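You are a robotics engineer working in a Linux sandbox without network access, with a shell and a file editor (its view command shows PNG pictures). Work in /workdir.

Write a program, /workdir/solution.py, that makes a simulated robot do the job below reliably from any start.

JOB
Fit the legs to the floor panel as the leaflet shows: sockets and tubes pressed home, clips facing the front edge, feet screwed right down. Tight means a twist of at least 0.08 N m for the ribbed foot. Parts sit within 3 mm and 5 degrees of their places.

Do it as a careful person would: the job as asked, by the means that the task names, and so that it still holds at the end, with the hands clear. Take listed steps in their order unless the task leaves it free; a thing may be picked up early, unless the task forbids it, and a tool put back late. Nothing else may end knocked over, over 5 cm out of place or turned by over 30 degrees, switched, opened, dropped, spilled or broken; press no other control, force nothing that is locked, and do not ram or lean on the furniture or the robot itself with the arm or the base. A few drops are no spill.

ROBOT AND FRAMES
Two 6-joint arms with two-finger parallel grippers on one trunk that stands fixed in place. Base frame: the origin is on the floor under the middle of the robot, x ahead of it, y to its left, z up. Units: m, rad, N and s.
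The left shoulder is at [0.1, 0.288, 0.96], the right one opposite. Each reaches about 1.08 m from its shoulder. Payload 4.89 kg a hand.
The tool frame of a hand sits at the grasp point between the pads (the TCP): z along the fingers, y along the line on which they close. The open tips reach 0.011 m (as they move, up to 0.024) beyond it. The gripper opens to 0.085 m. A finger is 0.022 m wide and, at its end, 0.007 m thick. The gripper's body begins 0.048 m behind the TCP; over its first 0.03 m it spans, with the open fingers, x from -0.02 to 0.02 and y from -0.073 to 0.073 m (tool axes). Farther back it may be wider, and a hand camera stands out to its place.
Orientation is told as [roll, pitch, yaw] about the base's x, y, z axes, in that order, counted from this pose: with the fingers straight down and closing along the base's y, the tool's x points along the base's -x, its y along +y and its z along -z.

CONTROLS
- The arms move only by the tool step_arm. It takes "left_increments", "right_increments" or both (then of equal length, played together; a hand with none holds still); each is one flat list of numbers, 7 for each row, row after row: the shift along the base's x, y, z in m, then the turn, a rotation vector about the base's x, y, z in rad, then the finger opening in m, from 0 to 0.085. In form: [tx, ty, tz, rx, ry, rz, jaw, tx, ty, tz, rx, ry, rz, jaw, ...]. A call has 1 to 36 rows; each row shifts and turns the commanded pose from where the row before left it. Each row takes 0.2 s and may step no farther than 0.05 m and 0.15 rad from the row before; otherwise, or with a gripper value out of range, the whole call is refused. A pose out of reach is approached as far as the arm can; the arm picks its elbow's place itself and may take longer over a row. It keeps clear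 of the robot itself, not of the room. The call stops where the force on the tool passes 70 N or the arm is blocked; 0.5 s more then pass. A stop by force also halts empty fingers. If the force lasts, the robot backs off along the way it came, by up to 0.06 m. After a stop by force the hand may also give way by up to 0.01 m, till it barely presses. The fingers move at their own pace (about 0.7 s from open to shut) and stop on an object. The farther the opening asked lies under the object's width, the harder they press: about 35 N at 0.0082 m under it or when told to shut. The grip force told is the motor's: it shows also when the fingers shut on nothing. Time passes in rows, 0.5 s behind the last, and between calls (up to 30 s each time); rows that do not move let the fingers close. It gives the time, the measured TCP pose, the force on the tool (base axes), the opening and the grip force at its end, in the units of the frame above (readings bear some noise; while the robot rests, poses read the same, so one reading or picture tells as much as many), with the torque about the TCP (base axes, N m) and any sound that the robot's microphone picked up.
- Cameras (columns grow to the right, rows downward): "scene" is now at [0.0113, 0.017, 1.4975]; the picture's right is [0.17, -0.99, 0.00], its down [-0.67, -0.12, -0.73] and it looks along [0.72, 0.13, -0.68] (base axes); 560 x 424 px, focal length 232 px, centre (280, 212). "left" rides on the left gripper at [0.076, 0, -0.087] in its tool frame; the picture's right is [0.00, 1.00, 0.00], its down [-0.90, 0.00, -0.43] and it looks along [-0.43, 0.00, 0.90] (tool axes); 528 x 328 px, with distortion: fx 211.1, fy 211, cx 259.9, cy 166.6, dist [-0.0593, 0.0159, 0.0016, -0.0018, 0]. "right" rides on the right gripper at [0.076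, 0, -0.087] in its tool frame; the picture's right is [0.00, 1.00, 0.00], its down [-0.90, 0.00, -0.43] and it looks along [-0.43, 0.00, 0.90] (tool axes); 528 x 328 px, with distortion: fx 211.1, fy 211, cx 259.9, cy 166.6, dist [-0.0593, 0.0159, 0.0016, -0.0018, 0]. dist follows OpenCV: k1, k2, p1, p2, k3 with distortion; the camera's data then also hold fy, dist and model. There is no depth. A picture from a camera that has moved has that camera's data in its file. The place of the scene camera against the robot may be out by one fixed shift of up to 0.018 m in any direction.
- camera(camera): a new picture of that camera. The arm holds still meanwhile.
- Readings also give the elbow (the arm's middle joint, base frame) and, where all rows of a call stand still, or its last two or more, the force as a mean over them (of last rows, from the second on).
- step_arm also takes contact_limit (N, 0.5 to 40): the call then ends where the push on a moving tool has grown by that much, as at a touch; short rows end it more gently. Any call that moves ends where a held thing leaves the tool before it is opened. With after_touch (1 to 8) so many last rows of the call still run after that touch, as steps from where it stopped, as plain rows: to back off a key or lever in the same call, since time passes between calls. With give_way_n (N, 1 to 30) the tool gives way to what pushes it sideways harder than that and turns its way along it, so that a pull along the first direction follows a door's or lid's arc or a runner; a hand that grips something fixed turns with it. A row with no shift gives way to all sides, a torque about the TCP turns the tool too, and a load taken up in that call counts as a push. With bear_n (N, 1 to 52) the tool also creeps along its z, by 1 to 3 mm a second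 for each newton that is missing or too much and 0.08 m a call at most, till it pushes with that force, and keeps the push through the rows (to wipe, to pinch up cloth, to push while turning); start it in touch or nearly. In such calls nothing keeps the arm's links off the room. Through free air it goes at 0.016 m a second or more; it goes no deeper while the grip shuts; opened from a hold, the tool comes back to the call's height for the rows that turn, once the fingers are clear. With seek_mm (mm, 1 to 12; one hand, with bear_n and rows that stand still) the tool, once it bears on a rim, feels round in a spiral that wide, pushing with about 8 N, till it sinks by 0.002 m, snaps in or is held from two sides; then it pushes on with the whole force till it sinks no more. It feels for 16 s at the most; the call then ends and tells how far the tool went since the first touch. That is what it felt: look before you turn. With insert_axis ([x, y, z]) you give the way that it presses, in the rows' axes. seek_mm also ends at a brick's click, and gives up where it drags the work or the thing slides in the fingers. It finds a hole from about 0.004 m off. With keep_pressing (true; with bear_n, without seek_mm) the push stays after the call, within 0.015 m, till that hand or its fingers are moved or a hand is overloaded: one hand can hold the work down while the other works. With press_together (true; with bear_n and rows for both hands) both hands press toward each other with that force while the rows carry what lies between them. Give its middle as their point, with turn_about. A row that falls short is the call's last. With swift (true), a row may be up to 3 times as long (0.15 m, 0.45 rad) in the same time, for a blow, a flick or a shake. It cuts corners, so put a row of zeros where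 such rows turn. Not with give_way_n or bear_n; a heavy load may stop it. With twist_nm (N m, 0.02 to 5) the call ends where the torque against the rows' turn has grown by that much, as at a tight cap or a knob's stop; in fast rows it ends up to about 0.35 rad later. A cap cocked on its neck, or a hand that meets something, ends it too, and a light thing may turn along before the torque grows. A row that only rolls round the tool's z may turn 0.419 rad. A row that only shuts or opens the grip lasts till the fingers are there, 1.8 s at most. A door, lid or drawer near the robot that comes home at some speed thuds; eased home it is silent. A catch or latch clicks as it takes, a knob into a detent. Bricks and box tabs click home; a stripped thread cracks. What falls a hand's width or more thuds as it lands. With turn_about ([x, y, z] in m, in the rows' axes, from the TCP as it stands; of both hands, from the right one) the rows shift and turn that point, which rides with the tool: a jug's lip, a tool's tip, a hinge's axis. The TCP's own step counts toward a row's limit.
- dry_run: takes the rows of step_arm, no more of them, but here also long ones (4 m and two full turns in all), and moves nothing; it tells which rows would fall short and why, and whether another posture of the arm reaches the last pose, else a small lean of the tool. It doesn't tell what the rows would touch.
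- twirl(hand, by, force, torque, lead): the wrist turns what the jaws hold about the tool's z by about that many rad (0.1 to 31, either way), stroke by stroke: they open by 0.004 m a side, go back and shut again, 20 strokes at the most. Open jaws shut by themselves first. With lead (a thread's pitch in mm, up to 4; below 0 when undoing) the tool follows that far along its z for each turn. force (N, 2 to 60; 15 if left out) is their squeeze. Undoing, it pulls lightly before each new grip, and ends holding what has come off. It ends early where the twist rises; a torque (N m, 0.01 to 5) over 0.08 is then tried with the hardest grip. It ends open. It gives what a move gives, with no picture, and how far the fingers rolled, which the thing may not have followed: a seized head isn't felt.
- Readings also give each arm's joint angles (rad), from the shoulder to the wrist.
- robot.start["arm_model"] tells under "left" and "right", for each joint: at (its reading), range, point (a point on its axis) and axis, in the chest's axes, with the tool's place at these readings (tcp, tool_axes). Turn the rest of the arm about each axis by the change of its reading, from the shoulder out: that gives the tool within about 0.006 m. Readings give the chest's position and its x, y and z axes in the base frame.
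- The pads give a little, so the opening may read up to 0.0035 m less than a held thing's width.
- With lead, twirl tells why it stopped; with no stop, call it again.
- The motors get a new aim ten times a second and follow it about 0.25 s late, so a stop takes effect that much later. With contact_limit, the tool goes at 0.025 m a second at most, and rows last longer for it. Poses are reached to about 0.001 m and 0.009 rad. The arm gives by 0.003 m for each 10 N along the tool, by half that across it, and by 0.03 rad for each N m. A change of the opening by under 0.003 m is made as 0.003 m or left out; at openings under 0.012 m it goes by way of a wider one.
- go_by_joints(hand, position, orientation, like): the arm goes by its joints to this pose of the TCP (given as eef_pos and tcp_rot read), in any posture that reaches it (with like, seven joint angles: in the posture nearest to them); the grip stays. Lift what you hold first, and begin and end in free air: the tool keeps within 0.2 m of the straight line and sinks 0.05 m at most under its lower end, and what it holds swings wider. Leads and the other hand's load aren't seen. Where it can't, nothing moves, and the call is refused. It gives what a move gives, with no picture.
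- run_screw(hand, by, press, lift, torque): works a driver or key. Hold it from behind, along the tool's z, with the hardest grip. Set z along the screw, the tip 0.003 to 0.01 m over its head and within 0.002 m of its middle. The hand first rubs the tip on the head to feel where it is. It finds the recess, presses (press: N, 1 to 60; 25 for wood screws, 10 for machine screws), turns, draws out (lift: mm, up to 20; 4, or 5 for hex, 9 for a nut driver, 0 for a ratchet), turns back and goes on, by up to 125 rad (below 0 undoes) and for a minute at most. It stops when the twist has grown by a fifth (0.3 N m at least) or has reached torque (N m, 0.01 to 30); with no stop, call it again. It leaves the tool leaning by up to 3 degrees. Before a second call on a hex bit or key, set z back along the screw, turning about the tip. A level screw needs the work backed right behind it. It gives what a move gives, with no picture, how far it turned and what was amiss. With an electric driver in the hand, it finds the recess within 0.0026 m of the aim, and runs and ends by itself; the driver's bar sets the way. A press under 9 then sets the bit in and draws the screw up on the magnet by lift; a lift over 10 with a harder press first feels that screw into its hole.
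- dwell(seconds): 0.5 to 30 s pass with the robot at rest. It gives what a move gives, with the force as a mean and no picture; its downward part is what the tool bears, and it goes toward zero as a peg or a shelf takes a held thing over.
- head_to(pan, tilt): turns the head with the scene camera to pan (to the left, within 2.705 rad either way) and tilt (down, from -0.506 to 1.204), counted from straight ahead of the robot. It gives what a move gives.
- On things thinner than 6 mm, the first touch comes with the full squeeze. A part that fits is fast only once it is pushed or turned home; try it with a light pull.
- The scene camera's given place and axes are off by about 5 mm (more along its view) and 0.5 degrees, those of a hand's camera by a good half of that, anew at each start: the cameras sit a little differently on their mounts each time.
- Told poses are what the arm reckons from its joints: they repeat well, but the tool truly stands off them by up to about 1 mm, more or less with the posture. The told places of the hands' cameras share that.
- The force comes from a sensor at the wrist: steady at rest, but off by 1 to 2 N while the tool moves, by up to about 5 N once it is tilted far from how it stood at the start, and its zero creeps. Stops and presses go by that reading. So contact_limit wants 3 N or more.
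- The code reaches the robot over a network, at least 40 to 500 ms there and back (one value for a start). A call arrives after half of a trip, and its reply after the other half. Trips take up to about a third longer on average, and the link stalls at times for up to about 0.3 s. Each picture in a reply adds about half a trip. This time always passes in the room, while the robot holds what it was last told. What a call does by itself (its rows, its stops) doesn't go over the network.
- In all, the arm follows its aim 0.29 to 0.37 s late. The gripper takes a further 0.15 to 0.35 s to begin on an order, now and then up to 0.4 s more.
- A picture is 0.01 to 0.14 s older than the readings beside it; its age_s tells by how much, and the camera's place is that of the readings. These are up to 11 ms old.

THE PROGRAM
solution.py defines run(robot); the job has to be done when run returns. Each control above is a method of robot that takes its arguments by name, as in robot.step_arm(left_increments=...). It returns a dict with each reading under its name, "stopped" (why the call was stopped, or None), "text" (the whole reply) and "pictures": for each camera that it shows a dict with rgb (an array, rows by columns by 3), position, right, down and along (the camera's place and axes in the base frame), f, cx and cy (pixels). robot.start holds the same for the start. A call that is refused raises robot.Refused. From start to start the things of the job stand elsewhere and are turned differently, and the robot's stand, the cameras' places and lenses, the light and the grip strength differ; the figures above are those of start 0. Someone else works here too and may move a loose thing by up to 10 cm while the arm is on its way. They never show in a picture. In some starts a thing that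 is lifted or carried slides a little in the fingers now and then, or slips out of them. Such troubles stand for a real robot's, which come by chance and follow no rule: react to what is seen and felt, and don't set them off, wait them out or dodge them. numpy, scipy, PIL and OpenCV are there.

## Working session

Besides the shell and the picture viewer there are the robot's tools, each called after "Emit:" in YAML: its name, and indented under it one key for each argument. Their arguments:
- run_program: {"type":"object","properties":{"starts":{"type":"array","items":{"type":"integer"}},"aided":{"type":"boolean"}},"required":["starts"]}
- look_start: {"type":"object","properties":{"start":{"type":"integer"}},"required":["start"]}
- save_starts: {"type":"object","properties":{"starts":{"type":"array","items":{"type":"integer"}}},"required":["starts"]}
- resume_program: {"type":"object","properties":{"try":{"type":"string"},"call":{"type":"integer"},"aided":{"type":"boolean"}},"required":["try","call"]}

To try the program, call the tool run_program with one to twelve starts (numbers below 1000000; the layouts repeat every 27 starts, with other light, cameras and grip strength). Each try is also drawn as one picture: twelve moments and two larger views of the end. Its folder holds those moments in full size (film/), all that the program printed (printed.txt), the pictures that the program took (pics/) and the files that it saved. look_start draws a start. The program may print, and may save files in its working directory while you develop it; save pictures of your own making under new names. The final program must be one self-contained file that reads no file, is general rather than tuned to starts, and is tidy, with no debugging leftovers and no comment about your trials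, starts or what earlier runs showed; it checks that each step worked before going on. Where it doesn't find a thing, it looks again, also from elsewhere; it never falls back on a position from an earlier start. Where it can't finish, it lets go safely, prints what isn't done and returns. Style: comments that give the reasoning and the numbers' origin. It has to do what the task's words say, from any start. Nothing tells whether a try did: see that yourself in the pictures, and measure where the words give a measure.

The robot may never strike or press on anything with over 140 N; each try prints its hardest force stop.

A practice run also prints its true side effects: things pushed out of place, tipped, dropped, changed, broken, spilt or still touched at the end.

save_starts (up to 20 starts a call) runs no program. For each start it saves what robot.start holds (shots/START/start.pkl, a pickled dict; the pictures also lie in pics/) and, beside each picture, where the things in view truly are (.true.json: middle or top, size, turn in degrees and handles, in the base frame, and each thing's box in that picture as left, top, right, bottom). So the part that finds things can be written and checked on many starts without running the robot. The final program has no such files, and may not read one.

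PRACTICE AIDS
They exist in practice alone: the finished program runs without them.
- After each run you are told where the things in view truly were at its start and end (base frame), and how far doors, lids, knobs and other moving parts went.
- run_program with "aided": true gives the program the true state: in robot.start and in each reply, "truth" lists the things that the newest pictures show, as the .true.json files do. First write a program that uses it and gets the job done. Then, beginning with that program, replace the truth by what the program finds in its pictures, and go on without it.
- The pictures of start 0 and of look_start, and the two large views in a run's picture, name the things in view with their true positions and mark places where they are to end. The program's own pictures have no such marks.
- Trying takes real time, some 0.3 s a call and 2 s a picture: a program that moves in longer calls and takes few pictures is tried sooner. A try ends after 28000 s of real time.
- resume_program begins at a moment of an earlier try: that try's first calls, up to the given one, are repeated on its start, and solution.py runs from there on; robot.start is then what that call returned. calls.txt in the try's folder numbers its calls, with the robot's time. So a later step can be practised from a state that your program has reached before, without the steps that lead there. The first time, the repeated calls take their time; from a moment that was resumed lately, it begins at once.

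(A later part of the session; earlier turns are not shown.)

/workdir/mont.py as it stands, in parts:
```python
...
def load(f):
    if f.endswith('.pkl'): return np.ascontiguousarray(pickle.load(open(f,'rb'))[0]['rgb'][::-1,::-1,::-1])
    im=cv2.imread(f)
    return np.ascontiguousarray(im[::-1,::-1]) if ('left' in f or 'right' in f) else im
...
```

View /tmp/m.png

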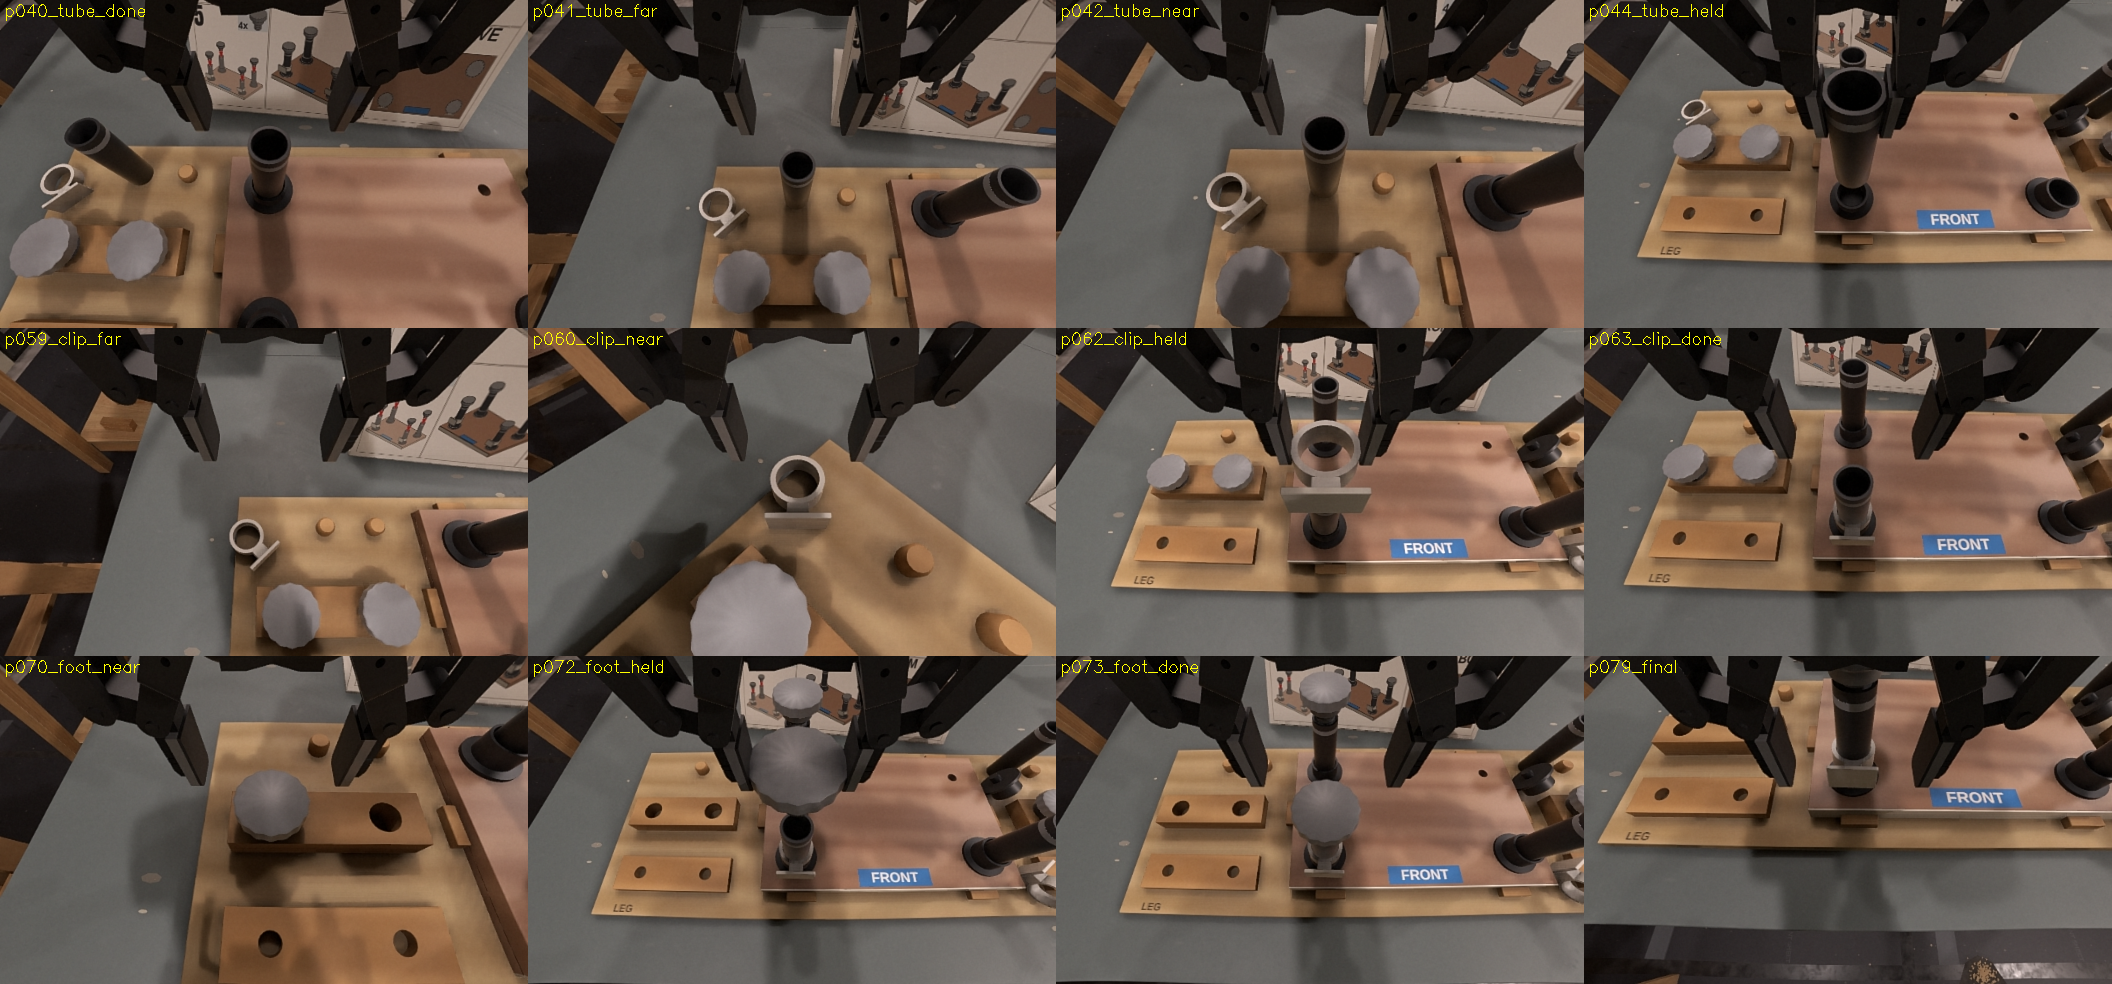

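```bash
cd /workdir && python3 -c "
import pickle,numpy as np
for i in range(27):
    s=pickle.load(open('shots/%d/start.pkl'%i,'rb'))
    print(i,s['left_eef_pos'],s['left_tcp_rot'],s['right_eef_pos'],s['right_tcp_rot'],s['chest position'],s['left_joint angles'][4:],s['right_joint angles'][4:])
"; head -c 2500 runs/017_start2/calls.txt; python3 - <<'E'
import pickle
p,d=pickle.load(open('/workdir/runs/017_start2/p029_socket_held.pkl','rb'))
print(d['L']['text']); print({k:v for k,v in p.items() if k!='rgb'})
E
```

```text
0 [0.5845, 0.4375, 1.0985] [0.0, 0.0, 0.0] [0.559, -0.0396, 1.0136] [0.0, 0.0, 0.0] [-0.0003, -0.0002, 0.9601] [1.684, 1.571, -0.291] [1.848, 1.571, 0.436]
1 [0.6212, 0.5131, 1.0319] [0.0, 0.0, 0.0] [0.4435, -0.5199, 1.0165] [0.0, 0.0, 0.0] [-0.0002, 0.0002, 0.9599] [1.84, 1.571, -0.401] [1.866, 1.571, -0.6]
2 [0.6557, 0.4466, 1.0577] [0.0, 0.0, 0.0] [0.5534, -0.0887, 1.0875] [0.002, -0.002, 0.0] [0.0, 0.0001, 0.96] [1.761, 1.571, -0.272] [1.689, 1.569, 0.365]
3 [0.5068, 0.4668, 1.0434] [0.0, 0.0, 0.0] [0.6093, -0.1507, 1.074] [0.0, 0.0, 0.0] [0.0, 0.0, 0.96] [1.819, 1.571, -0.407] [1.71, 1.571, 0.236]
4 [0.5698, 0.4639, 1.0305] [0.0, 0.0, 0.0] [0.6223, -0.1143, 1.0152] [0.002, 0.002, 0.0] [-0.0002, 0.0001, 0.96] [1.862, 1.571, -0.351] [1.831, 1.569, 0.286]
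5 [0.4925, 0.3952, 1.0189] [0.0, 0.0, 0.0] [0.5472, -0.1223, 1.0376] [0.0, 0.0, 0.0] [0.0001, -0.0001, 0.96] [1.881, 1.571, -0.258] [1.826, 1.571, 0.312]
6 [0.4943, 0.3589, 1.0538] [0.0, 0.002, 0.0] [0.5543, -0.0851, 1.0497] [0.002, 0.002, -0.002] [0.0001, 0.0, 0.9599] [1.785, 1.571, -0.171] [1.78, 1.569, 0.37]
7 [0.554, 0.4776, 1.0619] [-0.002, -0.002, -0.002] [0.4347, -0.524, 1.055] [0.0, -0.002, 0.0] [-0.0003, 0.0001, 0.9599] [1.778, 1.567, -0.391] [1.752, 1.569, -0.623]
8 [0.6782, 0.4204, 0.996] [0.0, 0.0, 0.0] [0.5592, -0.0335, 1.0831] [0.0, 0.0, -0.002] [-0.0001, -0.0001, 0.96] [1.897, 1.571, -0.218] [1.674, 1.569, 0.445]
9 [0.5139, 0.5243, 1.0319] [0.0, 0.0, 0.0] [0.557, -0.0613, 1.0569] [0.002, 0.0, 0.0] [0.0, -0.0, 0.9599] [1.855, 1.571, -0.517] [1.754, 1.571, 0.405]
10 [0.5628, 0.509, 1.0937] [0.0, 0.0, 0.0] [0.5475, -0.1193, 1.0247] [0.0, 0.0, 0.0] [0.0, -0.0001, 0.9599] [1.696, 1.571, -0.44] [1.857, 1.571, 0.316]
11 [0.5845, 0.5107, 0.9953] [0.0, 0.0, -0.002] [0.64, -0.1511, 1.004] [0.0, 0.0, 0.0] [-0.0, 0.0, 0.96] [1.948, 1.571, -0.428] [1.861, 1.571, 0.223]
12 [0.6357, 0.4437, 1.0174] [0.0, 0.0, 0.0] [0.5439, -0.135, 1.0293] [0.0, 0.0, 0.0] [0.0001, -0.0001, 0.9599] [1.874, 1.571, -0.276] [1.85, 1.571, 0.291]
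13 [0.5859, 0.3887, 1.0611] [0.0, 0.001, -0.002] [0.5597, -0.0249, 1.0693] [0.002, 0.0, 0.0] [-0.0001, -0.0, 0.9602] [1.778, 1.571, -0.199] [1.705, 1.569, 0.456]
14 [0.6566, 0.4109, 1.0645] [0.0, 0.0, 0.0] [0.5526, -0.0945, 1.0773] [0.0, -0.002, 0.002] [-0.0001, -0.0002, 0.96] [1.744, 1.571, -0.211] [1.717, 1.573, 0.353]
15 [0.6148, 0.4896, 1.0811] [-0.002, 0.002, 0.0] [0.6273, -0.1137, 1.0514] [0.0, 0.0, 0.0] [0.0001, 0.0, 0.9602] [1.716, 1.571, -0.368] [1.74, 1.571, 0.286]
16 [0.5663, 0.4668, 1.0976] [0.0, 0.002, 0.0] [0.5599, -0.0272, 1.0423] [0.0, 0.0, 0.0] [-0.0001, 0.0001, 0.9602] [1.686, 1.571, -0.358] [1.772, 1.571, 0.454]
17 [0.5798, 0.5188, 1.0607] [0.002, 0.002, 0.0] [0.558, -0.0556, 1.0081] [0.0, -0.002, 0.0] [0.0001, -0.0001, 0.9601] [1.778, 1.573, -0.443] [1.871, 1.571, 0.414]
18 [0.6678, 0.4234, 1.09] [0.0, 0.0, 0.0] [0.5457, -0.1271, 1.0415] [0.0, 0.0, 0.0] [0.0001, -0.0, 0.9599] [1.672, 1.571, -0.229] [1.817, 1.571, 0.304]
19 [0.5482, 0.5172, 1.0701] [0.0, 0.0, 0.0] [0.5604, 0.0012, 1.0] [0.0, -0.002, 0.002] [0.0, 0.0001, 0.9601] [1.758, 1.571, -0.468] [1.857, 1.571, 0.492]
20 [0.535, 0.3601, 1.0392] [0.0, 0.0, 0.0] [0.5593, -0.031, 1.0205] [0.0, 0.0, 0.002] [-0.0001, 0.0002, 0.9602] [1.838, 1.571, -0.159] [1.826, 1.571, 0.449]
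21 [0.5541, 0.453, 1.0606] [0.0, 0.0, 0.0] [0.5575, -0.0576, 1.0651] [0.002, 0.0, 0.0] [-0.0, 0.0001, 0.9599] [1.784, 1.571, -0.342] [1.731, 1.571, 0.41]
22 [0.5565, 0.3821, 1.0324] [0.0, 0.0, 0.0] [0.5593, -0.0265, 1.0908] [0.002, 0.0, 0.0] [0.0003, -0.0, 0.96] [1.855, 1.571, -0.197] [1.653, 1.569, 0.456]
23 [0.4811, 0.4059, 1.0986] [-0.002, 0.001, 0.0] [0.5583, -0.0432, 1.0501] [0.0, 0.0, 0.0] [0.0001, 0.0001, 0.96] [1.658, 1.569, -0.291] [1.759, 1.571, 0.431]
24 [0.6661, 0.4466, 1.07] [0.0, 0.0, 0.0] [0.5988, -0.0565, 0.9941] [-0.002, 0.0, 0.002] [-0.0001, 0.0001, 0.9602] [1.724, 1.571, -0.267] [1.871, 1.573, 0.384]
25 [0.6143, 0.4663, 0.9986] [0.0, 0.0, 0.0] [0.4347, -0.5229, 1.0455] [0.0, 0.0, 0.0] [-0.0, -0.0001, 0.9598] [1.93, 1.571, -0.326] [1.778, 1.571, -0.62]
26 [0.4774, 0.4099, 1.0744] [0.0, 0.0, 0.002] [0.5604, -0.0085, 1.0581] [0.002, 0.0, 0.0] [-0.0002, -0.0001, 0.9599] [1.721, 1.571, -0.302] [1.724, 1.571, 0.48]
1 1.4 s step_arm
2 3.3 s step_arm
3 3.5 s camera
4 5.6 s step_arm
5 5.7 s camera
6 8.2 s step_arm
7 8.3 s camera
8 12.2 s step_arm
9 12.4 s camera
10 19.0 s step_arm
11 19.2 s camera
12 21.3 s step_arm
13 21.4 s camera
14 25.3 s step_arm
15 25.4 s camera
16 29.3 s step_arm
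17 29.4 s camera
18 33.3 s step_arm
19 34.8 s step_arm
20 37.1 s step_arm
21 39.1 s step_arm
22 39.3 s camera
23 41.4 s step_arm
24 41.6 s camera
25 42.9 s step_arm
26 43.0 s camera
27 44.2 s step_arm
28 44.4 s camera
29 48.2 s step_arm
30 48.4 s camera
31 52.3 s step_arm
32 52.4 s camera
33 56.3 s step_arm
34 56.4 s camera
35 60.3 s step_arm
36 61.4 s step_arm
37 63.0 s step_arm
38 63.1 s camera
39 64.2 s step_arm
40 65.6 s step_arm
41 65.7 s camera
42 68.2 s step_arm
43 70.5 s step_arm
44 70.7 s camera
45 72.2 s step_arm
46 74.0 s step_arm
47 74.1 s camera
48 75.2 s step_arm
49 76.2 s step_arm
50 78.0 s step_arm
51 79.8 s step_arm
52 81.2 s step_arm
53 82.2 s step_arm
54 83.9 s step_arm
55 84.1 s camera
56 85.2 s step_arm
57 87.5 s step_arm
58 87.7 s camera
59 88.8 s step_arm
60 90.2 s step_arm
61 90.3 s camera
62 92.8 s step_arm
63 94.4 s step_arm
64 94.5 s camera
65 96.0 s step_arm
66 98.1 s step_arm
67 98.2 s camera
68 99.7 s step_arm
69 100.7 s step_arm
70 102.5 s step_arm
71 104.3 s step_arm
72 106.8 s step_arm
73 108.4 s step_arm
74 110.1 s step_arm
75 110.2 s camera
76 111.5 s step_arm
77 113.9 s step_arm
78 115.0 s step_arm
79 116.9 s step_arm
80 117.1 s camera
81 118.2 s step_arm
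82 119.6 s step_arm
83 119.7 s camera
84 122.2 s step_arm
85 124.5 s step_arm
86 124.7 s camera
87 126.2 s step_arm
88 128.3 s step_arm
89 128.5 s camera
90 130.0 s step_arm
91 131.0 s step_arm
92 132.7 s step_arm
93 134.5 s step_arm
94 137.0 s step_arm
95 138.6 s step_arm
96 140.3 s step_arm
97 140.4 s camera
98 141.5 s step_arm
99 143.9 s step_arm
100 144.0 s camera
101 145.1 s step_arm
102 146.5 s step_arm
103 146.7 s camera
104 149.1 s step_arm
105 150.7 s step_arm
106 150.9 s camera
107 152.4 s step_arm
108 154.4 s step_arm
109 154.5 s camera
110 156.0 s step_arm
111 157.0 s step_arm
112 158.8 s step_arm
113 160.6 s step_arm
114 162.6 s step_arm
115 164.2 s step_arm
116 165.9 s step_arm
117 166.1 s camera
118 167.2 s step_arm
119 169.0 s step_arm
120 169.1 s camera
121 170.2 s step_arm
122 171.4 s step_arm
123 171.6 s camera
124 174.1 s step_arm
125 176.3 s step_arm
126 176.5 s camera
127 178.0 s step_arm
128 179.4 s step_arm
129 179.5 s camera
130 180.8 s step_arm
131 181.8 s step_arm
132 184.0 clock: 128.3
left_eef_pos: [0.8903, 0.3046, 0.8996]
left_tcp_rot: [0.0, 0.0, -0.005]
left_force: [-0.3, 0.0, 0.3]
left_moment: [-0.01, -0.04, -0.01]
left_opening: 0.0406
left_grasp_force: 31.4
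left_joint angles: [-0.023, 0.935, 0.0, 0.817, 1.751, 1.571, -0.028]
left_elbow: [0.4018, 0.421, 1.212]
right_eef_pos: [0.62, -0.2306, 1.0296]
right_tcp_rot: [0.0, -0.002, 0.0]
right_force: [0.0, 0.1, 0.0]
right_moment: [0.0, 0.02, -0.01]
right_opening: 0.0701
right_grasp_force: 0.2
right_joint angles: [0.098, 0.23, 0.0, 1.604, 1.836, 1.571, 0.098]
right_elbow: [0.1561, -0.404, 1.3741]
left joints allow a turn about the tool's z of: [2.967, -2.967]
chest position: [0.0, 0.0001, 0.96]
chest axes: [[1.0, -0.0002, 0.0], [0.0002, 1.0, 0.0], [0.0, 0.0, 1.0]]
head pan, tilt: [0.232, 0.754]
{'position': array([0.8139, 0.3058, 0.9863]), 'right': array([ 4.4e-03,  1.0e+00, -9.0e-04]), 'down': array([ 0.9023, -0.0036,  0.4313]), 'along': array([ 0.4313, -0.0027, -0.9022]), 'f': 211.1, 'cx': 259.9, 'cy': 166.6, 'fy': 211.0, 'dist': array([-0.0593,  0.0159,  0.0016, -0.0018,  0.    ]), 'model': 'radial', 'age_s': 0.043}
```

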